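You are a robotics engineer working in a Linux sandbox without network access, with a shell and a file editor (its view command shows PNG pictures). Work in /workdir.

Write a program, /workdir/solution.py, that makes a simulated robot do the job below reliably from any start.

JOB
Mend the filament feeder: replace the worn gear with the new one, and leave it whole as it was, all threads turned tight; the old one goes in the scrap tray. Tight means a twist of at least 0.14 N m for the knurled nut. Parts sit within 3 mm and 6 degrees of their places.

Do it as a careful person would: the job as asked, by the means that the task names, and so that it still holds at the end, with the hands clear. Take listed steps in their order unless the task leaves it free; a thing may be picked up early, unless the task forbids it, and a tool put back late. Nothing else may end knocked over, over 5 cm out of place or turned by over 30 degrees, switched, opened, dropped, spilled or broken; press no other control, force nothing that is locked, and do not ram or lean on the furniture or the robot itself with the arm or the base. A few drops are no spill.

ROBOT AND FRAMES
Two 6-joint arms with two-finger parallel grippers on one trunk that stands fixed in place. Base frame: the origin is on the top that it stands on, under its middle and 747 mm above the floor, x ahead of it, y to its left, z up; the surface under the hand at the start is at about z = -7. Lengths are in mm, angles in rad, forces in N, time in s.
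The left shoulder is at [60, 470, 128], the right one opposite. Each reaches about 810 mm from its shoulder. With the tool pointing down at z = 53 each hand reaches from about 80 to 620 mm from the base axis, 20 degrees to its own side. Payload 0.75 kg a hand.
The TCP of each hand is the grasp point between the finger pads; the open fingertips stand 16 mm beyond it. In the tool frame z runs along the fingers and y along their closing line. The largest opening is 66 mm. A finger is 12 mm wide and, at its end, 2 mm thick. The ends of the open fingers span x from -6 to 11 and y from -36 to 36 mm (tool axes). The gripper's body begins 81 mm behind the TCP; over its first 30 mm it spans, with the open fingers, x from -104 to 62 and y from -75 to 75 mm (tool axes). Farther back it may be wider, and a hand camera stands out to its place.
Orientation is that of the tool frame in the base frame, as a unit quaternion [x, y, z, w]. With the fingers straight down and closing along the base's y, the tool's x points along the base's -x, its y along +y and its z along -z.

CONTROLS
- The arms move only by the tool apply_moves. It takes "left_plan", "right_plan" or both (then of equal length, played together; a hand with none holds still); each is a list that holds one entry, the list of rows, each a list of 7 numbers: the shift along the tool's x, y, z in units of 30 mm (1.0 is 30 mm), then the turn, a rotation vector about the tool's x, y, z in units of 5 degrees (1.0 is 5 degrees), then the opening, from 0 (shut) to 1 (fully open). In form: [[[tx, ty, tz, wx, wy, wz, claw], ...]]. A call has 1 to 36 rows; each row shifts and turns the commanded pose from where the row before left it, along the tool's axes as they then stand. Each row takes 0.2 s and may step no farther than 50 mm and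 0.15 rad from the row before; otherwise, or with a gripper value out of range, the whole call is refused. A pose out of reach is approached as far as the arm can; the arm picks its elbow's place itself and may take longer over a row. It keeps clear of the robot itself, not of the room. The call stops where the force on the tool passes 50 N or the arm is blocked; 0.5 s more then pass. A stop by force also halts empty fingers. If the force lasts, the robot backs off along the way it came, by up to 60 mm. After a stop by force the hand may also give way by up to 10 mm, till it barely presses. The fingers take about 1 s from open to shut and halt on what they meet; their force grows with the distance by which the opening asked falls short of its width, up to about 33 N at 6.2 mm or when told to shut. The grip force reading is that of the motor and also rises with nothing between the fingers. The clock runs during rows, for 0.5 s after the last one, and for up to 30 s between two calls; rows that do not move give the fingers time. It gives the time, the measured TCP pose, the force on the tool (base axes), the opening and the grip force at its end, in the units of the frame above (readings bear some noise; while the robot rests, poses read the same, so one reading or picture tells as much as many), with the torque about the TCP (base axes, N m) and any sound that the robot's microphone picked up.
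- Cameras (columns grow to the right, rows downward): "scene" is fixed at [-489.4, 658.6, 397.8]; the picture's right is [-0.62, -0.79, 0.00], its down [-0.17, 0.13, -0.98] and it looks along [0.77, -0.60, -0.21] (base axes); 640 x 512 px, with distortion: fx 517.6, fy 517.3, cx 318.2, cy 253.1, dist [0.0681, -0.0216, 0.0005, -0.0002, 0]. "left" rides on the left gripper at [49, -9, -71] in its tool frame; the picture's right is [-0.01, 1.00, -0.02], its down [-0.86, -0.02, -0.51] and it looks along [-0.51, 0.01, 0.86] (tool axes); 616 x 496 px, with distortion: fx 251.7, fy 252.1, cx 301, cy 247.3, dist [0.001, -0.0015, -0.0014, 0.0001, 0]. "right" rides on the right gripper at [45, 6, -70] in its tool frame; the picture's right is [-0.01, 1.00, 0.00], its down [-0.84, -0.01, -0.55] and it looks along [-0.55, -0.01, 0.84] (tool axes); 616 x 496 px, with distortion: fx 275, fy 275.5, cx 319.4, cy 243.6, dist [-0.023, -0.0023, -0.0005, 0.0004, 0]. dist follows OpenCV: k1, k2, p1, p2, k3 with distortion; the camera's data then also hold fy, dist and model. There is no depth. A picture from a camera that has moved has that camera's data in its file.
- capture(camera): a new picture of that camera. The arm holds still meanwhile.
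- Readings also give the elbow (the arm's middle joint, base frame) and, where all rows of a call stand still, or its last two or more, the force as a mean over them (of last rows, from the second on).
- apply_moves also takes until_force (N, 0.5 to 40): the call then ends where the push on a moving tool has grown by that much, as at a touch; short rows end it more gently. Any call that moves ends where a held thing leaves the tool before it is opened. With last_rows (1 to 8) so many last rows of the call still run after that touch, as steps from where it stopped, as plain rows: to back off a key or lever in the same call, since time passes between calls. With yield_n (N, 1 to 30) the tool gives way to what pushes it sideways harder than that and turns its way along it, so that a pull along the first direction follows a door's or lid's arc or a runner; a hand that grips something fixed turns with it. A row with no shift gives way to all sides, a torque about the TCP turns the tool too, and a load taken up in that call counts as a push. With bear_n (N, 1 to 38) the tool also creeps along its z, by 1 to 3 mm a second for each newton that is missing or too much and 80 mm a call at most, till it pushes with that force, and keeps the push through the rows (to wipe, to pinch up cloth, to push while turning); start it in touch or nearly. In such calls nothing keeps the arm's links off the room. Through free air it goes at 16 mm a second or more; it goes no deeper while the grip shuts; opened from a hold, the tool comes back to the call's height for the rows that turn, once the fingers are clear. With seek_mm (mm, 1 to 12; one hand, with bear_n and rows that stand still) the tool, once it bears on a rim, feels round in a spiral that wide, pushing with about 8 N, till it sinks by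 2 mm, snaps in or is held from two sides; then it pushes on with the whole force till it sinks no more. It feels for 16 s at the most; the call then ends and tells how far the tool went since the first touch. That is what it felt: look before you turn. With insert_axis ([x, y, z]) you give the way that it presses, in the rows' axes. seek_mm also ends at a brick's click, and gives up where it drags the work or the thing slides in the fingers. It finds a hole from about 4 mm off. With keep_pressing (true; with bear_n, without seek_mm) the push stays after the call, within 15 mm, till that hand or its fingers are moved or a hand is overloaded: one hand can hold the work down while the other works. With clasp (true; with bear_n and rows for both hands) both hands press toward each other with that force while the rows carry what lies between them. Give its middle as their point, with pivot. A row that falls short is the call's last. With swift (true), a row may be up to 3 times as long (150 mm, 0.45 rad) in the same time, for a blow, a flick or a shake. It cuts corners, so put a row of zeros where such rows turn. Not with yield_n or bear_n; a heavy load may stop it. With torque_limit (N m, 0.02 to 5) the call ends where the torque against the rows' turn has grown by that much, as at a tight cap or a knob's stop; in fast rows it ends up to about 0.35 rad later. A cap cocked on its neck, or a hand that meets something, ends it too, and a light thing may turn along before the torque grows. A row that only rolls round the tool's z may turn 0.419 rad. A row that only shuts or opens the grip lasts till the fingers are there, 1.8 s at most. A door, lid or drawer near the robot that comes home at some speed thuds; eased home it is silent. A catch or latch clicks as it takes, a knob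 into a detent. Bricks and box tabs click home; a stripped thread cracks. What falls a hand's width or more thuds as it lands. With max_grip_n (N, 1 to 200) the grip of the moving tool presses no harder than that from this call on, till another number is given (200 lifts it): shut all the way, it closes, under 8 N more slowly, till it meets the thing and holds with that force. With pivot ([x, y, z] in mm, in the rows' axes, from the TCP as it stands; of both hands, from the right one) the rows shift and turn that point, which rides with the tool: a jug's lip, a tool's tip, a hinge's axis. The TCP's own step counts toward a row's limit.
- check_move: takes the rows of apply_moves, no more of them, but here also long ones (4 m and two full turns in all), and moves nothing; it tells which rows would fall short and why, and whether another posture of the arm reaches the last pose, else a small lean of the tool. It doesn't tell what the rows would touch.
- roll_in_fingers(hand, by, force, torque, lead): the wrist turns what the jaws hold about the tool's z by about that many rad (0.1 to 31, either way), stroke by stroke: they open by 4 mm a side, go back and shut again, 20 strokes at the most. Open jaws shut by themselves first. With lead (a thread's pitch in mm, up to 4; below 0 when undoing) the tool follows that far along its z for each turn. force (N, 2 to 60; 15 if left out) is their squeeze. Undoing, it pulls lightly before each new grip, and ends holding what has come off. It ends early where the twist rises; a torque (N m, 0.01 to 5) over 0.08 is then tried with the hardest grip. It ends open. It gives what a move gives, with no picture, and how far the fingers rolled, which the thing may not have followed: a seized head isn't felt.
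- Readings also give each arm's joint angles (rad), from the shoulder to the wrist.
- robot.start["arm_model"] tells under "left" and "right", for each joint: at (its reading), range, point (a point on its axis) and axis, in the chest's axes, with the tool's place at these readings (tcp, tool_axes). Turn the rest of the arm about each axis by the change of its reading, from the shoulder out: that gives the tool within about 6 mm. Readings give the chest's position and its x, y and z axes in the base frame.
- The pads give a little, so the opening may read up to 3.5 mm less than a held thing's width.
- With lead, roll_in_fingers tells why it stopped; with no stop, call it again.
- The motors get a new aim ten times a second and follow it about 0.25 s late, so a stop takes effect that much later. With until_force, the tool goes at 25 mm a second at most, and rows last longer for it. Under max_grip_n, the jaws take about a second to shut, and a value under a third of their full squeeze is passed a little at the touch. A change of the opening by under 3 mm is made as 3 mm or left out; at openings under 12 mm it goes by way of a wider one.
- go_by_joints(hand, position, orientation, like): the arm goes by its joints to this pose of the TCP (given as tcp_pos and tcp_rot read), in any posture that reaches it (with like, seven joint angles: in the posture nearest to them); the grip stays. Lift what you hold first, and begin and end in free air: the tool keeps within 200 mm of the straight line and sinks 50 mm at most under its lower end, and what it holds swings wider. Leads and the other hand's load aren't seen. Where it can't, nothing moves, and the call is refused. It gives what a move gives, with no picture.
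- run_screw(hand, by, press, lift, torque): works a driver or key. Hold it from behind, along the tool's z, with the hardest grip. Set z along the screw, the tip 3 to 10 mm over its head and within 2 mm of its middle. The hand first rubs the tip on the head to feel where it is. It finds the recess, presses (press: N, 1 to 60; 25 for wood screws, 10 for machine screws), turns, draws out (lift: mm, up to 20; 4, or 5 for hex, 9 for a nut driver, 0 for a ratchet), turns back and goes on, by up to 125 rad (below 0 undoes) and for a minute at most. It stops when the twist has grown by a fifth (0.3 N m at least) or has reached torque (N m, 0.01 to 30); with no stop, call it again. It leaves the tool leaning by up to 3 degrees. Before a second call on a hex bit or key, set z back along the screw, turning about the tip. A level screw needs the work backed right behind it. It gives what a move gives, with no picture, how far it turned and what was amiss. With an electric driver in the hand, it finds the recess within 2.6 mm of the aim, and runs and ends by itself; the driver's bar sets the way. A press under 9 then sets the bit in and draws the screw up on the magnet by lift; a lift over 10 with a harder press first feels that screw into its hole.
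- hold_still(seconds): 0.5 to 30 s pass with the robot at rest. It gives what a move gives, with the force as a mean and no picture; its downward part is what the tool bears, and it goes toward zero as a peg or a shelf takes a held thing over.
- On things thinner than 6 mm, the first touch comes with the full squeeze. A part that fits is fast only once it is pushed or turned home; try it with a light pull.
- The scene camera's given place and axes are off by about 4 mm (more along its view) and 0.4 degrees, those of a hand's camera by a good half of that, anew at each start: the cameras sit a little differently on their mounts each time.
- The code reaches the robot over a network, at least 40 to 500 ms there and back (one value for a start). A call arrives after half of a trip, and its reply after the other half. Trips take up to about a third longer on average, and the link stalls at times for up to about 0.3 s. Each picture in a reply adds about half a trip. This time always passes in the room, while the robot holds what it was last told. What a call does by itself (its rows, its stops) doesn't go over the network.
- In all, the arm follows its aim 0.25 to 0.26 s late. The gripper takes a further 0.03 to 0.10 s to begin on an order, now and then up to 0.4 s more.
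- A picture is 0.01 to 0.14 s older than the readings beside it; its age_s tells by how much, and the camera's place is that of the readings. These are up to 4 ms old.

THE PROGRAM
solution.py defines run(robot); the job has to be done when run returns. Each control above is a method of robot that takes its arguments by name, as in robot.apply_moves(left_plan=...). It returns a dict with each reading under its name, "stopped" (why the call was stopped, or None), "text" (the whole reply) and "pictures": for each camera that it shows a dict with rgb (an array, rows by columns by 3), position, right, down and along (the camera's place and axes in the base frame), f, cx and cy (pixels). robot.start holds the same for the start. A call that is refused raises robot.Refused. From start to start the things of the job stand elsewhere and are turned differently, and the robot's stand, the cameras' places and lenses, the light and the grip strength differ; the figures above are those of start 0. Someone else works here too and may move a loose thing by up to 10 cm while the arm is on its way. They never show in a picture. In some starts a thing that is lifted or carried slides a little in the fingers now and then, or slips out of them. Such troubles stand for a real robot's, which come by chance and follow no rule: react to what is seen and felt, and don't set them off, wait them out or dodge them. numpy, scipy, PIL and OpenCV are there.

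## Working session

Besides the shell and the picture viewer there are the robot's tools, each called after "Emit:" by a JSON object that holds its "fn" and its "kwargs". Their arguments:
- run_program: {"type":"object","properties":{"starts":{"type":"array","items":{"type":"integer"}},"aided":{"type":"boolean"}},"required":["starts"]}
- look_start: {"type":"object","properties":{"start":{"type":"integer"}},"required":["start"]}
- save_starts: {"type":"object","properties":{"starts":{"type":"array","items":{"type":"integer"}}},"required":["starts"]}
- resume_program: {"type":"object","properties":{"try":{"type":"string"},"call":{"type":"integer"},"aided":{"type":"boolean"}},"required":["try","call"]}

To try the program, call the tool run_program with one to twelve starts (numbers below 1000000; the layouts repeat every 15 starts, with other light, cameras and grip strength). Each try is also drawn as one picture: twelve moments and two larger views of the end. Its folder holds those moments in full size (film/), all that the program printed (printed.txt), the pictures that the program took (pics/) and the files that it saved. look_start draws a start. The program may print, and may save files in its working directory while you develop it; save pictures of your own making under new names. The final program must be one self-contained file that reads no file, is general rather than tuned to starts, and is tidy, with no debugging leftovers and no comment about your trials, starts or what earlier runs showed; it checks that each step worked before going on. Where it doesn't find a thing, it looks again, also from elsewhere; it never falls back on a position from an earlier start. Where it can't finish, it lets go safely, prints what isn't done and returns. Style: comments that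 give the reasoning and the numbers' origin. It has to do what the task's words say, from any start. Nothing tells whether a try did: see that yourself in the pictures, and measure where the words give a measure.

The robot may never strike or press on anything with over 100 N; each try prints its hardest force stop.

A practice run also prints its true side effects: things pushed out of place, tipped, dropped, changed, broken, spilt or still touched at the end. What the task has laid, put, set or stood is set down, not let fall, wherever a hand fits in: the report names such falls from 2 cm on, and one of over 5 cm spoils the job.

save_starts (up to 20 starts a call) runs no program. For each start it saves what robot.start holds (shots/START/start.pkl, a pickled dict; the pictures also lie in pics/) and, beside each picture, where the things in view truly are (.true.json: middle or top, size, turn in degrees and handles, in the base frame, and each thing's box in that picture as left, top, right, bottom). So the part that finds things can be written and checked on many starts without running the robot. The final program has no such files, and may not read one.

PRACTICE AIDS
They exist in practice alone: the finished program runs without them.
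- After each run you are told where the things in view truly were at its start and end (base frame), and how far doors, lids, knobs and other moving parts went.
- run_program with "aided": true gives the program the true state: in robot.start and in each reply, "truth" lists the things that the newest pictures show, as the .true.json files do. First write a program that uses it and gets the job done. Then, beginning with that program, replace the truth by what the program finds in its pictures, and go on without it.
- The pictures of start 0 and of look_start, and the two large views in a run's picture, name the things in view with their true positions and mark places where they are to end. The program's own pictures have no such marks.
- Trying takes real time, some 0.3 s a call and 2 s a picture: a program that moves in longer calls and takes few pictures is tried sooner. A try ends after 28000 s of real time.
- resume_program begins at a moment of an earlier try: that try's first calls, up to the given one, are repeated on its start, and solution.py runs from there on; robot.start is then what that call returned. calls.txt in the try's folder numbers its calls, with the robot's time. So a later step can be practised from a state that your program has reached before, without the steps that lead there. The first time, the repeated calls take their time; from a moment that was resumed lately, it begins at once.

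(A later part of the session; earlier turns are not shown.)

```bash
cd /workdir && cat src/10_geom.py src/20_shapes.py src/30_vision.py src/35_models.py
```

```text
import collections
import contextlib
import copy
import functools
import itertools

import cv2
import numpy as np
from scipy.optimize import least_squares
from scipy.spatial.transform import Rotation

# ---------------------------------------------------------------------------
# Geometry. Poses are 4x4 matrices; lengths are mm and angles rad.
# ---------------------------------------------------------------------------

norm = np.linalg.norm
UP = np.array([0.0, 0.0, 1.0])
HALF_TURN = np.diag([-1.0, -1, 1, 1])


def turn(vector):
    return cv2.Rodrigues(np.asarray(vector, float))[0]


def turn_of(matrix):
    return Rotation.from_matrix(matrix[:3, :3]).as_rotvec()


def pose(place=(0, 0, 0), rotation=None):
    out = np.eye(4)
    out[:3, 3] = place
    if rotation is not None:
        out[:3, :3] = rotation
    return out


def upright(place, yaw=0.0):
    return pose(place, turn([0, 0, yaw]))


def fingers_down(place, yaw, pitch=0.0):
    """A tool pose. The hand camera faces along yaw; pitch > 0 makes it look more steeply down."""
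    return pose(place, turn([0, 0, yaw]) @ np.diag([-1.0, 1, -1]) @ turn([0, pitch, 0]))


def inverse(frame):
    return pose(-frame[:3, :3].T @ frame[:3, 3], frame[:3, :3].T)


def apply(frame, points):
    return np.asarray(points, float) @ frame[:3, :3].T + frame[:3, 3]


def shifted(frame, by):
    return pose(frame[:3, 3] + by, frame[:3, :3])


def nudge(step):
    """The pose of a small step: three shifts, then a rotation vector."""
    return pose(step[:3], turn(step[3:6]))


def step_of(frame):
    return np.r_[frame[:3, 3], turn_of(frame)]


def gap(start, goal):
    """Shift and turn from one pose to another, in the axes that both are given in."""
    return np.r_[goal[:3, 3] - start[:3, 3], turn_of(goal[:3, :3] @ start[:3, :3].T)]


def yaw_of(frame):
    """Heading from the y axis, which is level both for upright parts and for the tool."""
    return np.arctan2(-frame[0, 1], frame[1, 1])


def wrap(angle):
    return (angle + np.pi) % (2 * np.pi) - np.pi


def heading(yaw):
    return np.array([np.cos(yaw), np.sin(yaw), 0.0])


# ---------------------------------------------------------------------------
# Shapes: sets of convex solids whose edges are matched to the pictures.
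# ---------------------------------------------------------------------------

def unit(vectors):
    return vectors / norm(vectors, axis=-1, keepdims=True)


class Solid:
    """The convex body between two anticlockwise rings of corners, with points along its edges.

    The side edges of a smooth solid show only where they are its contour. A solid of
    weight 0 is not matched; it only hides what lies behind it."""

    def __init__(self, lower, upper, smooth=False, spacing=2.0, weight=1.0):
        self.lower, self.upper, self.style = lower, upper, (smooth, spacing, weight)
        up = unit(np.cross(upper[1] - upper[0], upper[2] - upper[1]))
        outward = unit(np.cross(np.roll(lower, -1, 0) - lower, upper - lower))
        rows = []

        def edge(start, end, face, other_face, contour_only):
            count = max(1, round(norm(end - start) / spacing))
            for share in (np.arange(count) + 0.5) / count:
                rows.append([*start + share * (end - start), *unit(end - start), *face, *other_face,
                             contour_only, weight * norm(end - start) / count])

        for i in range(len(lower)):
            edge(upper[i - 1], upper[i], outward[i - 1], up, False)
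            edge(lower[i - 1], lower[i], outward[i - 1], -up, False)
            edge(lower[i], upper[i], outward[i - 1], outward[i], smooth)
        rows = np.array(rows)
        self.points, self.tangents, self.face_a, self.face_b = (rows[:, k:k + 3] for k in (0, 3, 6, 9))
        self.smooth, self.lengths = rows[:, 12] > 0, rows[:, 13]
        self.normals = np.vstack([outward, up, -up])
        self.offsets = np.r_[(outward * lower).sum(1), upper[0] @ up, -lower[0] @ up]
        self.corners = np.vstack([lower, upper])

    def moved(self, frame):
        return Solid(apply(frame, self.lower), apply(frame, self.upper), *self.style)


def level(outline, z):
    return np.c_[outline, np.full(len(outline), z)]


def rectangle(length, width, x=0.0, y=0.0):
    return np.array([[1, 1], [-1, 1], [-1, -1], [1, -1]]) * [length / 2, width / 2] + [x, y]


def circle(radius, x=0.0, sides=24):
    angles = np.arange(sides) * 2 * np.pi / sides
    return np.c_[x + radius * np.cos(angles), radius * np.sin(angles)]


def box(length, width, low, high, x=0.0, y=0.0, **more):
    outline = rectangle(length, width, x, y)
    return Solid(level(outline, low), level(outline, high), **more)


def drum(radius, low, high, x=0.0, **more):
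    outline = circle(radius, x, 32 if radius > 7.5 else 16)
    return Solid(level(outline, low), level(outline, high), smooth=True, **more)


class Shape:
    def __init__(self, *solids):
        self.solids = solids
        for name in ("points", "tangents", "face_a", "face_b", "smooth", "lengths", "normals", "offsets", "corners"):
            setattr(self, name, np.concatenate([getattr(solid, name) for solid in solids]))
        self.first_face = np.cumsum([0] + [len(solid.offsets) for solid in solids[:-1]])

    def moved(self, frame):
        return Shape(*(solid.moved(frame) for solid in self.solids))

    def __add__(self, other):
        return Shape(*self.solids, *other.solids)

    def clearance(self, points):
        """How far each point is outside the solids, at the least."""
        return np.maximum.reduceat(points @ self.normals.T - self.offsets, self.first_face, axis=1).min(1)

    def room_for(self, other, frame):
        """The gap to another shape at this pose, at the least. Either may point a corner at a face of the other."""
        return min(self.clearance(apply(frame, other.points)).min(), other.clearance(apply(inverse(frame), self.corners)).min())

    def hides(self, eye, points, margin=-0.05):
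        """Which points lie behind the solids, grown by the margin. Shrunk by a hair, none hides its own edges."""
        rays = eye - points
        reach = norm(rays, axis=1, keepdims=True)
        slope = (rays / reach) @ self.normals.T + 1e-12
        cross = (self.offsets + margin - points @ self.normals.T) / slope
        enter = np.maximum.reduceat(np.where(slope < 0, cross, 0), self.first_face, axis=1)
        leave = np.minimum.reduceat(np.where(slope > 0, cross, reach), self.first_face, axis=1)
        return (np.minimum(leave, reach) > np.maximum(enter, 0)).any(1)

    def edges_seen_from(self, eye):
        rays = eye - self.points
        a, b = (rays * self.face_a).sum(1) > 0, (rays * self.face_b).sum(1) > 0
        index = np.flatnonzero(np.where(self.smooth, a != b, a | b) & (self.lengths > 0))
        return index[~self.hides(eye, self.points[index])]


# ---------------------------------------------------------------------------
# Vision: pictures, and fitting shapes to the edges in them.
# ---------------------------------------------------------------------------

def camera_pose(picture):
    axes = np.transpose([picture["right"], picture["down"], picture["along"]])
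    return pose(picture["position"], Rotation.from_matrix(axes).as_matrix())


class View:
    """A picture, the pose of its camera, and a mask of the pixels that the hand hides."""

    def __init__(self, picture, camera):
        self.rgb = picture["rgb"]
        self.image = cv2.GaussianBlur(self.rgb.astype(np.float32), (0, 0), 0.6)
        self.size = np.array(self.rgb.shape[1::-1])
        self.focal = np.array([picture["f"], picture.get("fy", picture["f"])])
        self.middle = np.array([picture["cx"], picture["cy"]])
        self.distortion = np.array(picture.get("dist", np.zeros(5)), float)
        self.camera = camera
        self.hidden = np.zeros(self.rgb.shape[:2], bool)

    def pixels(self, points):
        seen = apply(inverse(self.camera), points)
        depth = np.maximum(seen[..., 2], 1.0)
        x, y = seen[..., 0] / depth, seen[..., 1] / depth
        k1, k2, p1, p2, k3 = self.distortion
        r = x * x + y * y
        radial = r * (k1 + r * (k2 + r * k3))
        bend = np.stack([x * radial + 2 * p1 * x * y + p2 * (r + 2 * x * x),
                         y * radial + 2 * p2 * x * y + p1 * (r + 2 * y * y)], -1)
        # The polynomial runs wild beyond the picture's corners, which lie at r < 3.
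        return (np.stack([x, y], -1) + bend * (r < 3.5)[..., None]) * self.focal + self.middle

    def on_level(self, pixels, z):
        """Where the pixels' rays meet the height z."""
        matrix = np.array([[self.focal[0], 0, self.middle[0]], [0, self.focal[1], self.middle[1]], [0, 0, 1]])
        flat = cv2.undistortPoints(np.asarray(pixels, float).reshape(-1, 1, 2), matrix, self.distortion)[:, 0]
        rays = np.c_[flat, np.ones(len(flat))] @ self.camera[:3, :3].T
        return self.camera[:3, 3] + rays * (z - self.camera[2, 3]) / np.minimum(rays[:, 2:], -1e-3)

    def shows(self, pixels):
        inside = np.clip(pixels, 3, self.size - 4)
        return (inside == pixels).all(-1) & ~self.hidden[inside[..., 1].astype(int), inside[..., 0].astype(int)]

    def colours(self, pixels):
        grid = np.asarray(pixels, np.float32).reshape(len(pixels), -1, 2)
        found = cv2.remap(self.image, grid[..., 0], grid[..., 1], cv2.INTER_CUBIC, borderMode=cv2.BORDER_REPLICATE)
        return found.reshape(*pixels.shape[:-1], 3)

    def outline(self, shape, frame, grow=3):
        """The pixels that a shape covers."""
        mask = np.zeros(self.hidden.shape, np.uint8)
        for solid in shape.solids:
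            corners = np.round(self.pixels(apply(frame, solid.corners))).clip(-9999, 9999)
            cv2.fillConvexPoly(mask, cv2.convexHull(corners.astype(np.int32)), 1)
        return cv2.dilate(mask, np.ones((2 * grow + 1,) * 2, np.uint8)) > 0

    def masked(self, mask):
        other = copy.copy(self)
        vars(other).pop("edge_maps", None)
        other.hidden = self.hidden | mask
        return other

    def without(self, shape, frame):
        """The same view with this shape's pixels counted as hidden too."""
        return self.masked(self.outline(shape, frame))

    def without_edges(self, shape, frame):
        """Hides only the shape's edges, so that what lies on it can still be found."""
        edges, mask = Edges(self, shape, frame), np.zeros(self.hidden.shape, np.uint8)
        along = 2 * edges.normals[:, ::-1] * [1, -1]
        cv2.polylines(mask, np.stack([edges.pixels - along, edges.pixels + along], 1).round().astype(np.int32), False, 1, 3)
        return self.masked(mask > 0)

    def edge_maps(self):
        """For eight directions, how clearly the colour changes along that direction rather than across it."""
        dx, dy = cv2.Sobel(self.image, -1, 1, 0) / 8, cv2.Sobel(self.image, -1, 0, 1) / 8
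        slopes = [norm(dx * float(np.cos(a)) + dy * float(np.sin(a)), axis=2) for a in np.arange(8) * np.pi / 8]
        usable = np.pad(~self.hidden[4:-4, 4:-4], 4)
        return np.array([cv2.GaussianBlur(np.clip((slopes[k] - slopes[k - 4]) / 12, 0, 1) * usable, (0, 0), 1.5)
                         for k in range(8)])


class Edges:
    """The points of a shape's edges that a view should show, with their normals in the picture."""

    def __init__(self, view, shape, frame, hidden_too=False):
        index = shape.edges_seen_from(apply(inverse(frame), view.camera[:3, 3]))
        index = index[view.shows(view.pixels(apply(frame, shape.points[index]))) | hidden_too]
        self.view, self.points = view, shape.points[index]
        self.pixels = view.pixels(apply(frame, self.points))
        along = (view.pixels(apply(frame, self.points + 0.1 * shape.tangents[index])) - self.pixels) / 0.1 + 1e-9
        self.normals = unit(along[:, ::-1] * [1, -1])
        # Points under 3 px apart look at the same pixels, so they share one vote.
        self.votes = np.minimum(1, norm(along, axis=1) * shape.lengths[index] / 3)

    def offsets(self, frame):
        return ((self.view.pixels(apply(frame, self.points)) - self.pixels) * self.normals).sum(1)

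    def steps(self, reach):
        """Place and clearness (0 to 1) of the four strongest colour steps along each normal."""
        if not len(self.pixels):
            return np.zeros((0, 4)), np.zeros((0, 4))
        places = np.arange(-reach - 1, reach + 1.01, 0.5)
        line = self.pixels[:, None] + places[:, None] * self.normals[:, None]
        profile = sum(self.view.colours(line + side * self.normals[:, None, ::-1] * [1, -1]) for side in (-1, 0, 1)) / 3
        slope = norm(profile[:, 2:] - profile[:, :-2], axis=2)
        before, here, after = slope[:, :-2], slope[:, 1:-1], slope[:, 2:]
        peaks = np.where((here > before) & (here >= after), here, 0)
        places = places[2:-2] + np.clip(0.25 * (before - after) / np.minimum(before - 2 * here + after, -1e-6), -1, 1)
        best = np.argsort(-peaks, 1)[:, :4]
        # The cameras' grain alone gives slopes of up to about 3 grey levels a pixel.
        return np.take_along_axis(places, best, 1), np.clip((np.take_along_axis(peaks, best, 1) - 3) / 15, 0, 1)


NEAR = ((8, 4), (5, 2), (3, 1.2), (3, 0.7))  # stages of a fit: search reach and tolerance, in pixels
FAR = ((20, 10), (14, 6)) + NEAR


def fit(sightings, spread, stages=NEAR):
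    """The parameters that lay the shapes' edges on edges in the pictures, and the support found for them.

    sightings(parameters) lists (view, shape, pose); the parameters are expected within spread of zero.
    Support is at most 0.77; a right fit gives 0.5 to 0.7, and chance some 0.2."""
    spread = np.asarray(spread, float)
    state, basis, support = np.zeros(len(spread)), np.eye(len(spread)), 0.0
    for reach, tolerance in stages:
        edges = [Edges(*sighting) for sighting in sightings(state * spread)]
        votes = np.concatenate([e.votes for e in edges])
        if votes.sum() < 5:
            return state * spread, 0.0
        places, clearness = (np.concatenate(part) for part in zip(*(e.steps(reach) for e in edges)))
        jacobian = np.transpose([np.concatenate([e.offsets(frame) for e, (_, _, frame) in
                                                 zip(edges, sightings((state + 1e-3 * b) * spread))]) / 1e-3 for b in basis])
        step = np.zeros(len(spread))
        for _ in range(6):
            pull = clearness * np.exp(-0.5 * ((places - (jacobian @ step)[:, None]) / tolerance) ** 2) + 1e-12
            trust = votes * pull.sum(1) / (pull.sum(1) + 0.3)
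            weighted = jacobian.T * trust / (2 * tolerance) ** 2
            step = np.linalg.solve(weighted @ jacobian + basis, weighted @ ((pull * places).sum(1) / pull.sum(1)) - state)
        state, support = state + step, trust.sum() / votes.sum()
    return state * spread, support


def fit_pose(views, shape, frame, spread, stages=NEAR):
    """Fit one shape; spread is given as shifts and turns in the shape's own axes."""
    step, support = fit(lambda x: [(view, shape, frame @ nudge(x)) for view in views], spread, stages)
    return frame @ nudge(step), support


def search(view, shape, frame, reach, yaws=(0.0,), allowed=None):
    """Slide the shape over the level, up to reach mm each way and at these turns; gives the best pose and its match.

    allowed(places) may tell which places are worth a try."""
    stride = 2 * norm(apply(frame, shape.corners.mean(0)) - view.camera[:3, 3]) / view.focal[0]  # two pixels
    ticks = np.arange(-np.ceil(reach / stride), np.ceil(reach / stride) + 1) * stride
    shifts = level(np.reshape(np.meshgrid(ticks, ticks), (2, -1)).T, 0)
    if allowed:
        shifts = shifts[allowed(frame[:3, 3] + shifts)]
    best = frame, 0.0
    for yaw in yaws if len(shifts) else ():
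        turned = frame @ upright([0, 0, 0], yaw)
        edges = Edges(view, shape, turned, hidden_too=True)
        directions = np.round(np.arctan2(edges.normals[:, 1], edges.normals[:, 0]) * 8 / np.pi).astype(int) % 8
        for batch in np.array_split(shifts, 1 + len(shifts) // 1000):
            pixels = view.pixels(apply(turned, edges.points) + batch[:, None]).clip(0, view.size - 1).round().astype(int)
            scores = view.edge_maps[directions, pixels[..., 1], pixels[..., 0]] @ edges.votes / (edges.votes.sum() + 1)
            if scores.max() > best[1]:
                best = shifted(turned, batch[scores.argmax()]), scores.max()
    return best


# ---------------------------------------------------------------------------
# Models. All sizes were measured from hand-camera pictures, to about 0.3 mm.
# ---------------------------------------------------------------------------

FULL_OPENING = 66.0
TIP = 16.0  # the fingertips stand this far beyond the TCP
TIP_MIDDLE = [3.2, 0, TIP]


@functools.lru_cache(maxsize=None)
def fingers(opening, length):
    """The last so many mm of both fingers, in the tool frame."""
    end = TIP - 0.7  # the rounded tip looks this much shorter
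    at_tip = np.array([-1.8, 8.3, 0.0, 1.1])  # x from, x to, inner face, outer face
    flare = np.array([-0.353, 0.189, 0.095, 0.463])  # their change for each mm back from the tip

    def section(side, back):
        x0, x1, inner, outer = at_tip + back * flare
        return level(rectangle(x1 - x0, outer - inner, (x0 + x1) / 2, side * (opening + inner + outer) / 2), end - back)

    shape = Shape(*(Solid(section(side, length), section(side, 0), spacing=length / 20) for side in (1, -1)))
    shape.lengths[shape.points[:, 2] < end - length + 0.01] = 0  # the cut is no real edge
    return shape


# The hand behind the fingers: their rail, the camera, a bracket opposite that, and the wrist.
HOUSING = Shape(box(48, 152, -115, -74, spacing=16), box(42, 44, -92, -60, x=43, spacing=16),
                box(96, 52, -165, -98, x=-72, spacing=16), box(70, 70, -240, -115, spacing=30))
# The robot's trunk: a round foot, and a pole that leans backwards.
TRUNK = Shape(drum(60, -15, 100), Solid(level(circle(30), 100), level(circle(30, -100), 500)))
POLE = np.array([-30.0, 0.0])  # at the height of a working hand

SHAFT, STUD = 2.0, 38.0  # x of the motor's shaft and of the two studs
SHAFT_TOP, STUD_TOP = 97.3, 92.4
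FOOT = (129.0, 99.0, 13.0)
LEAFLET = 265.0  # its height; it is the tallest thing on the table


def feeder_body():
    """Origin: the middle of the foot, on the table. x runs along the cover, away from the idler."""
    solids = [box(*FOOT[:2], 0, FOOT[2]), box(42, 42, 13, 47, x=SHAFT, weight=0), box(93, 53, 47.3, 54),  # motor, plate
              drum(3.7, 54, SHAFT_TOP, x=SHAFT), drum(8.2, 54, 66.9, x=-18.6), drum(2.2, 66, 69.8, x=-18.6)]  # idler
    for side in (1, -1):
        across = pose([-10, 0, 58], turn([-side * np.pi / 2, 0, 0]))
        solids += [drum(6.8, 54, 76, x=side * STUD, weight=0.5), drum(2.3, 76, STUD_TOP, x=side * STUD),  # pillar
                   box(9.3, 12, 54, 62.8, x=-10, y=side * 20.5),  # filament guide, with its tube and cap
                   drum(3.7, 26.5, 35, weight=0).moved(across), drum(3.3, 35, 37.8).moved(across)]
    return Shape(*solids)


# A part's origin is the middle of its underside. A thin drum that ends flush with a face is a hole.
Kind = collections.namedtuple("Kind", [
    "shape",
    "seat",   # its height in the feeder
    "peg",    # the top of what it slides over
    "proud",  # how far above its seat it rests until it is screwed or pressed home
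    "hold",   # the fingertips' height above its underside: off the idler (gear) or the cover (nut, knob)
    "waist",  # the height at which it is pinched to be stood up again
    "tilts",  # the tilts, in degrees, at which it can come to rest; a gear or cover is the same either way up
])
GEAR = Kind(Shape(drum(10.35, 0, 20.2), drum(4.2, 19, 20.2), drum(4.2, 0, 1)),
            seat=54, peg=SHAFT_TOP, proud=0, hold=10.5, waist=11, tilts=(0, 90))
COVER = Kind(Shape(box(94, 36, 0, 8), drum(7, 7, 8, x=SHAFT), drum(2.8, 7, 8, x=STUD), drum(2.8, 7, 8, x=-STUD)),
             seat=76, peg=STUD_TOP, proud=0, hold=1.5, waist=4, tilts=(0, 15, 35, 55))  # it may lean on the feeder
NUT = Kind(Shape(drum(7, 0, 4), drum(10.9, 4, 13), drum(2.7, 12, 13), drum(2.7, 0, 1)),
           seat=84, peg=STUD_TOP, proud=4.2, hold=4, waist=9, tilts=(0, 45, 90, 180))
KNOB = Kind(Shape(drum(13.75, 0, 14), drum(4.2, 0, 1)),
            seat=87, peg=SHAFT_TOP, proud=1.5, hold=2, waist=9, tilts=(0, 90, 180))
```

```bash
cd /workdir && cat src/50_bench.py src/60_survey.py
```

```text
# ---------------------------------------------------------------------------
# The bench: what is known of the feeder, its parts, the trays and the free table.
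# ---------------------------------------------------------------------------

TABLE = -7.0  # the table's height to within a centimetre, until the calibration measures it
TRAY_FLOOR = 4.0
CELL = 5.0
GRID = np.stack(np.meshgrid(np.arange(-200, 520, CELL), np.arange(-440, 440, CELL)), -1)


def tones(colours):
    """Brightness, red over green and blue over green, as logarithms: a change of light only shifts them."""
    red, green, blue = np.moveaxis(np.log(np.maximum(colours, 0) + 10), -1, 0)
    return np.stack([green, red - green, blue - green], -1)


def wood_in(view, wood):
    """The pixels that show bare table: patches of about its tone, grown up to the nearest sharp edges."""
    tone = tones(cv2.GaussianBlur(view.image, (0, 0), 1.2)) - wood
    slope = np.hypot(*(norm(cv2.Sobel(tone, -1, *order), axis=2) for order in ((1, 0), (0, 1)))) / 8
    light, redder, bluer = np.moveaxis(tone, 2, 0)
    off_colour = np.hypot(redder / 0.09, bluer / 0.2)  # the grain stays under 1; glare takes it up to 3
    # Grain and shadows change by under 3 % a pixel. The floor is about half as bright as the table.
    plain = (slope < 0.03) & (off_colour < 3) & (light > -0.6) & ~view.hidden
    _, patches = cv2.connectedComponents(cv2.erode(plain.astype(np.uint8), np.ones((3, 3))), connectivity=4)
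    alike = (off_colour < 1) & (light > -0.25)
    share = np.bincount(patches.ravel(), alike.ravel()) / np.bincount(patches.ravel())
    return alike | (share[patches] > 0.2) & (patches > 0)


class Tray(collections.namedtuple("Tray", "frame size height support")):
    def depth(self, points):
        """How far inside its outline the points lie."""
        return (self.size / 2 - np.abs(apply(inverse(self.frame), points)[..., :2])).min(-1)

    def merit(self, sightings):
        """A real tray is seen at the same place time and again; a drawing of one on the leaflet is not."""
        return self.support + 0.1 * min(sum(norm(gap(self.frame, other.frame)[:2]) < 30 for other in sightings), 3)

    def rim(self):
        return Shape(box(*self.size, self.height - 1, self.height))

    def walls(self):
        length, width = self.size
        return Shape(*(box(8, width, 0, self.height, x=side * (length / 2 - 2)) for side in (1, -1)),
                     *(box(length, 8, 0, self.height, y=side * (width / 2 - 2)) for side in (1, -1))).moved(self.frame)


class Part:
    """Its pose is always an upright frame on what it rests on; if it has fallen over, its shape is turned instead."""

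    def __init__(self, name, kind, x):
        self.name, self.kind, self.x = name, kind, x
        self.pose = None  # where it lies; None while it is on the feeder
        self.tilt = 0  # in degrees, with its top toward x

    def resize(self, size):
        shape = self.kind.shape.moved(np.diag([size, size, size, 1]))
        self.seat = pose(size * np.array([self.x, 0, self.kind.seat]))
        self.seated_shape = shape.moved(self.seat)
        self.length, self.width, self.height = np.ptp(shape.corners, axis=0)
        self.travel = size * (self.kind.peg - self.kind.seat)  # from its seat till it is free
        self.rests, self.holds, self.shapes = {}, {}, {}
        for tilt in self.kind.tilts:
            tilted = pose(rotation=turn([0, np.radians(tilt), 0]))
            waist, lowest = apply(tilted, size * self.kind.waist * UP), apply(tilted, shape.corners)[:, 2].min()
            self.rests[tilt] = shifted(tilted, [-waist[0], 0, -lowest])
            self.holds[tilt] = max(waist[2] - lowest - 6.5, 1.5) if tilt else size * self.kind.hold
            self.shapes[tilt] = shape.moved(self.rests[tilt])

    @property
    def shape(self):
        return self.shapes[self.tilt]

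    @property
    def hold(self):
        return self.holds[self.tilt]

    def has_heading(self, tilt):
        return self.kind is COVER or tilt in (45, 90)

    def headings(self, tilt):
        """The turns to try in a search: steps that move the part's ends by about 3 mm, until its outline repeats."""
        return np.arange(0, np.pi * (1 + (0 < tilt < 90)), 6 / self.length) if self.has_heading(tilt) else (0,)

    def leeway(self, tilt):
        """How far it may be turned about its x, y and z from a pose that a search has found."""
        leaning = self.kind is COVER and tilt > 0
        return [0.1 * leaning, 0.1 * leaning, 0.15 * self.has_heading(tilt)]


class Bench:
    def __init__(self):
        self.worn, self.new = Part("worn gear", GEAR, SHAFT), Part("new gear", GEAR, SHAFT)
        self.cover, self.knob = Part("cover", COVER, 0), Part("knob", KNOB, SHAFT)
        self.nuts = [Part("first nut", NUT, STUD), Part("second nut", NUT, -STUD)]
        self.parts = [self.worn, self.new, self.cover, *self.nuts, self.knob]
        self.new.pose = pose()
        self.feeder = self.scrap_tray = self.parts_tray = None
        self.resize(0.965)  # feeders measure 93 to 100 % of the model

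    def resize(self, size):
        self.size, self.body = size, feeder_body().moved(np.diag([size, size, size, 1]))
        for part in self.parts:
            part.resize(size)

    @property
    def table(self):
        return self.feeder[2, 3]

    @property
    def trays(self):
        return [tray for tray in (self.scrap_tray, self.parts_tray) if tray]

    def model(self, without=None):
        return sum((p.seated_shape for p in self.parts if p.pose is None and p is not without), self.body)

    def seat_of(self, part):
        return self.feeder @ part.seat

    def place_of(self, part):
        return self.seat_of(part) if part.pose is None else part.pose

    def loose_parts(self, without):
        return [part for part in self.parts if part.pose is not None and part is not without]

    def obstacles(self, without):
        fixed = sum((tray.walls() for tray in self.trays), TRUNK + self.model(without).moved(self.feeder))
        return sum((part.shape.moved(part.pose) for part in self.loose_parts(without)), fixed)

    def refit(self, view, without=None, reach=40):
        """The feeder isn't fixed, so it is followed from picture to picture. Gives how far it seems to have risen."""
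        model = self.model(without)
        for within, yaws in ((4, (0,)), (reach, np.arange(-0.4, 0.41, 0.05))):
            frame, _ = search(view, model, self.feeder, within, yaws)
            frame, support = fit_pose([view], model, frame, [3, 3, 3, 0.005, 0.005, 0.02], NEAR * 2)
            if support > 0.42:
                top = apply(frame, 90 * UP) - 90 * UP
                risen, self.feeder = top[2] - self.feeder[2, 3], upright(top, yaw_of(frame))
                LOG('  refit', support, top, np.degrees(yaw_of(frame)))
                return risen
        LOG('  refit FAILED', support)
        return None

    def refit_either_way(self, view, part, reach=40):
        """The same if it isn't known whether this part is still on it; tells whether the view shows the feeder."""
        return any(self.refit(view, without, reach) is not None for without in (None, part))

    def refit_scrap_tray(self, view):
        """Tells whether the view shows the tray. Its size is fitted too, since slanting views overrate that."""
        tray, rim = self.scrap_tray, self.scrap_tray.rim()
        for reach, yaws in ((6, (0,)), (110, np.arange(-0.6, 0.61, 0.06))):
            frame, _ = search(view, rim, tray.frame, reach, yaws)
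            x, support = fit(lambda x: [(view, rim, frame @ upright([*x[:2], 0], x[2]) @ np.diag([*(1 + x[3:]), 1, 1]))],
                             [8, 8, 0.05, 0.06, 0.06], FAR[:4])
            LOG('  tray', support, gap(tray.frame, frame)[:2], x)
            if support > 0.6:
                self.scrap_tray = tray._replace(frame=frame @ upright([*x[:2], 0], x[2]), size=tray.size * (1 + x[3:]))
                return True
        return False

    def height_on_peg(self, view, part):
        """How far above its seat the view shows the part, or None if it doesn't show it there."""
        frame, support = max((fit_pose([view], part.shapes[0], shifted(self.seat_of(part), lift * UP), [0.3, 0.3, 2, 0, 0, 0])
                              for lift in (0, 3.5)), key=lambda result: result[1])
        LOG('  on peg', part.name, support, frame[:3, 3] - self.seat_of(part)[:3, 3])
        return frame[2, 3] - self.seat_of(part)[2, 3] if support > 0.38 else None

    def unexplained(self, view, part):
        """The view without the edges that belong to the feeder and the other parts."""
        view = view.without_edges(self.model(part), self.feeder)
        for other in self.loose_parts(part):
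            view = view.without(other.shape, other.pose)
        return view

    def locate(self, view, part, reach):
        """Look for a loose part within reach of where it was; tells whether it is there."""
        view, turns = self.unexplained(view, part), part.has_heading(part.tilt)
        spread = [3, 3, 1.5, *part.leeway(part.tilt)]
        frame, _ = search(view, part.shape, part.pose, reach, np.arange(-4, 5) * 0.05 if turns else (0,))
        frame, support = fit_pose([view], part.shape, frame, spread, NEAR * 2)
        LOG('  locate', part.name, reach, support, frame[:3, 3], frame[:3, 3] - part.pose[:3, 3])
        if support < 0.42:
            return False
        # The cover fits only one way round, and just its off-centre hole tells which.
        if part.kind is COVER and fit_pose([view], part.shape, frame @ HALF_TURN, spread, NEAR[2:])[1] > support + 0.01:
            return False
        part.pose = frame
        return True

    def guess_place(self, view, part, near, reach, rejected):
        """Where the view shows something most like the part, lying any way up, on the table or on the feeder."""
        view = self.unexplained(view, part)
        for tray in self.trays:
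            view = view.without_edges(tray.rim(), tray.frame)

        def allowed(places):
            fresh = np.all([norm(places[:, :2] - place[:2], axis=1) > 25 for place in rejected], axis=0)
            safe = (self.into_unknown(places) < 15) & (self.through_unknown(places) < 40) & (TRUNK.clearance(places) > 8)
            return fresh & safe & view.shows(view.pixels(places))

        floors = [(upright([*near[:2], self.table + 2]), reach)]
        floors += [(shifted(self.feeder, self.size * z * UP), within) for z, within in ((13, 65), (54, 45), (84, 45))]
        tilts = (0,) if part.kind is COVER else part.kind.tilts  # from above, a leaning cover looks much like a flat one
        frame, match = max((search(view, part.shapes[tilt], floor, within, part.headings(tilt), allowed)
                            for floor, within in floors for tilt in tilts), key=lambda found: found[1])
        LOG('  guess', part.name, match, frame[:3, 3])
        return frame[:3, 3] if match > 0.2 else None

    def identify(self, views, part):
        """Tell from close views whether a loose part lies about where it is thought to, and which way up and round.

        Ways are compared by their total of well matched edges, as some differ only in showing a hole or a hub."""
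        views, fits = [self.unexplained(view, part) for view in views], []
        for (tilt, shape), view in itertools.product(part.shapes.items(), views):
            start, _ = search(view, shape, upright(part.pose[:3, 3]), 14, part.headings(tilt))
            turns, middle = part.has_heading(tilt), shape.corners[:, 0].min() + shape.corners[:, 0].max()
            for way in (pose(), upright([middle, 0, 0], np.pi))[:1 + turns]:
                frame, support = fit_pose(views, shape, start @ way, [4, 4, 5, *part.leeway(tilt)], NEAR[:3] * 2)
                if support > 0.5 and frame[2, 2] > np.cos(0.2):  # beyond that, another tilt is nearer
                    fits.append(((support - 0.4) * sum(Edges(view, shape, frame).votes.sum() for view in views), tilt, frame))
        if fits:
            _, part.tilt, part.pose = max(fits, key=lambda found: found[0])
        LOG('  identify', part.name, part.tilt, part.pose[:3, 3], np.degrees(yaw_of(part.pose)), sorted({(round(f[0]), f[1]) for f in fits})[::-1][:4])
        return bool(fits)

    def into_unknown(self, points):
        """How far the points lie beyond the area that was seen to hold nothing tall, such as the leaflet."""
        cells = np.round((points[..., :2] - GRID[0, 0]) / CELL).clip(0, np.array(GRID.shape[1::-1]) - 1).astype(int)
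        return self.unknown[cells[..., 1], cells[..., 0]]

    def through_unknown(self, points):
        """The same for the straight ways from the feeder to the points."""
        ends = points[..., :2]
        return self.into_unknown(np.linspace(ends, np.broadcast_to(self.feeder[:2, 3], ends.shape), 8)).max(0)

    def free_spots(self, part, arms, shared=False):
        """A few places on bare table for the part, near the feeder and in easy reach (of both arms, if shared)."""
        away = norm(GRID - self.feeder[:2, 3], axis=2)
        room = np.minimum(self.room, away - 70) - part.length / 2
        for other in self.loose_parts(part):
            room = np.minimum(room, norm(GRID - other.pose[:2, 3], axis=2) - (other.length + part.length) / 2)
        ways = np.linspace(GRID, np.broadcast_to(self.feeder[:2, 3], GRID.shape), 6)[:-1]
        hazard = 4 * self.through_unknown(GRID) + 4 * np.maximum(135 - norm(ways, axis=3).min(0), 0)
        radii = [norm(GRID - arm.shoulder[:2], axis=2) for arm in arms]
        for radius in [np.maximum(*radii) - 100] if shared else radii:
            # The open fingers need 20 mm beside a part; more is better, should it be knocked.
            cost = np.abs(away - 150) + np.abs(radius - 400) / 4 + 5 * np.maximum(40 - room, 0) + hazard
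            cost[(room < 14) | (radius < 220) | (radius > 560) | (norm(GRID, axis=2) < 130)] = np.inf
            for _ in range(2):
                if np.isfinite(cost.min()):
                    spot = GRID.reshape(-1, 2)[cost.argmin()]
                    yield upright([*spot, self.table]), cost.min() / 50
                    cost[norm(GRID - spot, axis=2) < 50] = np.inf

    def avoid(self, spot):
        self.room[norm(GRID - spot[:2, 3], axis=2) < 45] = 0

    def scrap_spots(self):
        """The middle of the scrap tray, or else a place toward one of its sides."""
        for shift in itertools.product((0, -0.2, 0.2), repeat=2):
            yield self.scrap_tray.frame @ pose([*(self.scrap_tray.size * shift), TRAY_FLOOR]), 10 * norm(shift)

    def find_feeder(self, views):
        """Try the feeder's shape, at all turns, under each yellow spot (its knob) that has red (its plate) near it."""
        best, model = 0.45, self.model()
        for view in views:
            red, green, blue = np.moveaxis(np.log(view.image + 20), 2, 0)
            yellow = cv2.GaussianBlur(np.minimum(red, green) - blue, (0, 0), 4)
            spots = yellow - cv2.GaussianBlur(yellow, (0, 0), 14)
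            plate = cv2.blur((red - green > 0.6).astype(np.float32), (81, 81))
            spots *= (spots == cv2.dilate(spots, np.ones((41, 41)))) * np.minimum(plate, 0.03) * ~view.hidden
            for index in np.argsort(-spots, axis=None)[:2]:
                knob = view.on_level(np.unravel_index(index, spots.shape)[::-1], TABLE + 97)[0]
                if norm(knob[:2] - view.camera[:2, 3]) > 450:
                    continue
                frame, _ = search(view, model, upright(knob - 97 * UP), 8, np.arange(0, np.pi, 0.1))
                frame, support = fit_pose([view], model, frame, [10, 10, 15, 0.06, 0.06, 0.1], NEAR * 2)
                support *= view.shows(Edges(view, model, frame, hidden_too=True).pixels).mean() ** 0.25
                if support > best:
                    top = view.on_level(view.pixels(apply(frame, 90 * UP)), TABLE + 90)[0]
                    best, self.feeder = support, upright(top - 90 * UP, yaw_of(frame))

    def map_table(self, views):
        """Mark where some view shows bare table, and find the trays."""
        cells = level(GRID.reshape(-1, 2), self.table).reshape(*GRID.shape[:2], 3)
        around = norm(cells - self.feeder[:3, 3], axis=2) < 200  # most of this is table
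        votes, trays = np.zeros(GRID.shape[:2]), {"scrap": [], "parts": []}
        for view in views:
            pixels = view.pixels(cells)
            seen = view.without(self.model(), self.feeder).shows(pixels)
            if (seen & around).sum() < 0.15 * around.sum():
                continue
            wood = np.diag(np.percentile(tones(view.colours(pixels))[seen & around], [70, 50, 50], axis=0))
            columns, rows = pixels[seen].round().astype(int).T
            votes[seen] += wood_in(view, wood)[rows, columns] - 0.3  # tall things and shadows hide some of it
            _, redder, bluer = np.moveaxis(tones(view.image) - wood, 2, 0)
            for least in (0.12, 0.25, 0.4):  # glare washes the colours out, so several bounds are tried
                trays["scrap"] += self.trays_in(view, redder > least, 19)
                trays["parts"] += self.trays_in(view, bluer - redder > 0.5 + least, 10)
        self.scrap_tray, self.parts_tray = (max(found, key=lambda tray: tray.merit(found), default=None) for found in trays.values())
        bare = cv2.morphologyEx((votes > 0).astype(np.uint8), cv2.MORPH_CLOSE, np.ones((3, 3)))  # over the planks' seams
        _, regions = cv2.connectedComponents(cv2.morphologyEx(bare, cv2.MORPH_OPEN, np.ones((3, 3))))
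        bare = np.isin(regions, regions[norm(cells - self.feeder[:3, 3], axis=2) < 100]) & (regions > 0)
        known = bare | (norm(cells - self.feeder[:3, 3], axis=2) < 120)
        for tray in self.trays:
            bare &= tray.depth(cells) < -3
            known |= tray.depth(cells) > -15
        self.unknown = cv2.distanceTransform((~known).astype(np.uint8), cv2.DIST_L2, 5) * CELL
        self.room = cv2.distanceTransform(np.pad(bare, 1).astype(np.uint8), cv2.DIST_L2, 5)[1:-1, 1:-1] * CELL
        self.new.pose = self.parts_tray.frame if self.parts_tray else self.feeder  # where the search for it begins

    def trays_in(self, view, mask, height):
        """The patches of a mask that have a tray's size and outline, other than the feeder's foot."""
        mask = cv2.morphologyEx((mask & ~view.hidden).astype(np.uint8), cv2.MORPH_OPEN, np.ones((2, 2)))
        for contour in cv2.findContours(mask, cv2.RETR_EXTERNAL, cv2.CHAIN_APPROX_SIMPLE)[0]:
            if min(cv2.boundingRect(contour)[2:]) < 40:
                continue
            outline = cv2.convexHull(view.on_level(contour, self.table + height)[:, :2].astype(np.float32))
            middle, size, degrees = cv2.minAreaRect(outline)
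            if min(size) > 80 and max(size) < 210 and cv2.contourArea(outline) > 0.85 * np.prod(size):
                frame, rim = upright([*middle, self.table], np.radians(degrees)), Shape(box(*size, height - 1, height))
                edges = Edges(view, rim, frame, hidden_too=True)
                support = (edges.steps(3)[1][:, 0] * view.shows(edges.pixels)).mean()
                if support > 0.5 and norm(middle - self.feeder[:2, 3]) > 60:
                    yield Tray(frame, np.array(size), height, support)


# ---------------------------------------------------------------------------
# The survey: find the things, and calibrate both arms on the feeder.
# ---------------------------------------------------------------------------

OVERHEAD = LEAFLET + TIP + 29  # a TCP at this height passes over everything
# Looks over the table as x, y (to the arm's own side), yaw, pitch; the second round only if something is missing.
SURVEY_ROUNDS = (((320, 150, 0, 0.05), (200, 150, 0, 0.3), (90, 220, 0, 0.5)),
                 ((260, 120, -1.2, 0.1), (380, 260, -0.6, 0.2), (120, 130, -2.2, 0.2), (260, 330, 0, 0.3)))
# Looks at the feeder as yaw (from the arm's own direction), setback and height. Turning the
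# hand separates the errors of the wrist's joints; changing its distance tells the feeder's size.
CALIBRATION_LOOKS = ((0.3, 90, 230), (0.3, 0, 210), (1.3, 0, 145), (2.5, 10, 145), (0.1, 30, 138))


def park(arm):
    if not arm.parked:
        lifted = shifted(arm.tool, UP * np.clip(OVERHEAD - arm.tool[2, 3], 0, 110))
        arm.move(lifted, fingers_down([300, arm.own * 400, OVERHEAD], 0), stride=40)
        arm.parked = True


def survey(arms, bench):
    """Gives the arms with the one that is nearer to the feeder first."""
    shots, calibrated, bench.feeder = [], False, None
    for arm in arms:
        arm.offsets = np.zeros(6)
    for looks in SURVEY_ROUNDS:
        for arm in arms:
            park(arm)
        for arm in arms:
            for x, y, yaw, pitch in looks:
                arm.move(fingers_down([x, arm.own * y, OVERHEAD], arm.own * yaw, pitch), stride=40)
                shots.append((arm, arm.shoot()))
            park(arm)
        if not calibrated:
            for arm in arms:
                arm.find_mount([shot[0] for owner, shot in shots if owner is arm])
            bench.find_feeder([arm.view_of(*shot) for arm, shot in shots])
            if bench.feeder is None:
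                continue
            arms = sorted(arms, key=lambda arm: norm(bench.feeder[:3, 3] - arm.shoulder))
            shots += measure_feeder(arms[::-1], bench)
            calibrated = True
        bench.map_table([arm.view_of(*shot) for arm, shot in shots])
        if bench.scrap_tray and bench.parts_tray:
            break
    if not (calibrated and bench.scrap_tray):
        raise Trouble(f"the {'scrap tray' if calibrated else 'feeder'} is nowhere to be seen")
    return arms


def measure_feeder(arms, bench):
    """Calibrate the arms on the feeder, and find its pose, its size and which end is which. Gives the shots taken."""
    model, feeder, shots = bench.model(), bench.feeder, []
    ways, sightings, votes = [pose(), HALF_TURN], [[], []], np.zeros(2)
    for arm, other in zip(arms, arms[::-1]):
        park(other)
        agreeing = 0
        for count, (yaw, setback, height) in enumerate(CALIBRATION_LOOKS * 2):
            if count >= len(CALIBRATION_LOOKS) and agreeing >= 4:
                break
            if height < 200 and not agreeing:
                continue  # too low for a hand whose place is still some centimetres uncertain
            yaw = arm.azimuth(feeder[:3, 3]) + arm.own * (yaw - 0.3 * (count // len(CALIBRATION_LOOKS)))
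            arm.move(fingers_down(feeder[:3, 3] + height * UP - setback * heading(yaw), yaw))
            shots.append((arm, arm.shoot()))
            view = arm.view_of(*shots[-1][1])
            reach, yaws = (15, (-0.03, 0, 0.03)) if agreeing else (50, np.arange(-0.2, 0.21, 0.05))
            for k, way in enumerate(ways):
                start, _ = search(view, model, feeder @ way, reach, yaws)
                seen, support = max((fit_pose([view], model, start, [20, 20, 20, 0.1, 0.1, 0.1], stages)
                                     for stages in (NEAR * 2, FAR)), key=lambda result: result[1])
                if support > 0.45:
                    sightings[k].append((arm, arm.joints, inverse(view.camera) @ seen))
                    votes[k] += support
            if votes.any():
                k = votes.argmax()
                found, size, errors = calibrate(arms, sightings[k], bench.feeder @ ways[k])
                feeder = found @ ways[k]
                agreeing = sum(owner is arm and error < 2.5 for (owner, _, _), error in zip(sightings[k], errors))
        if agreeing < 4:
            raise Trouble(f"the {arm.side} camera's views of the feeder do not agree")
    LOG('calibrated', votes, found[:3, 3], bench.size * size, [np.degrees(arm.offsets) for arm in arms], errors)
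    bench.feeder = found
    bench.resize(bench.size * size)
    return shots
```

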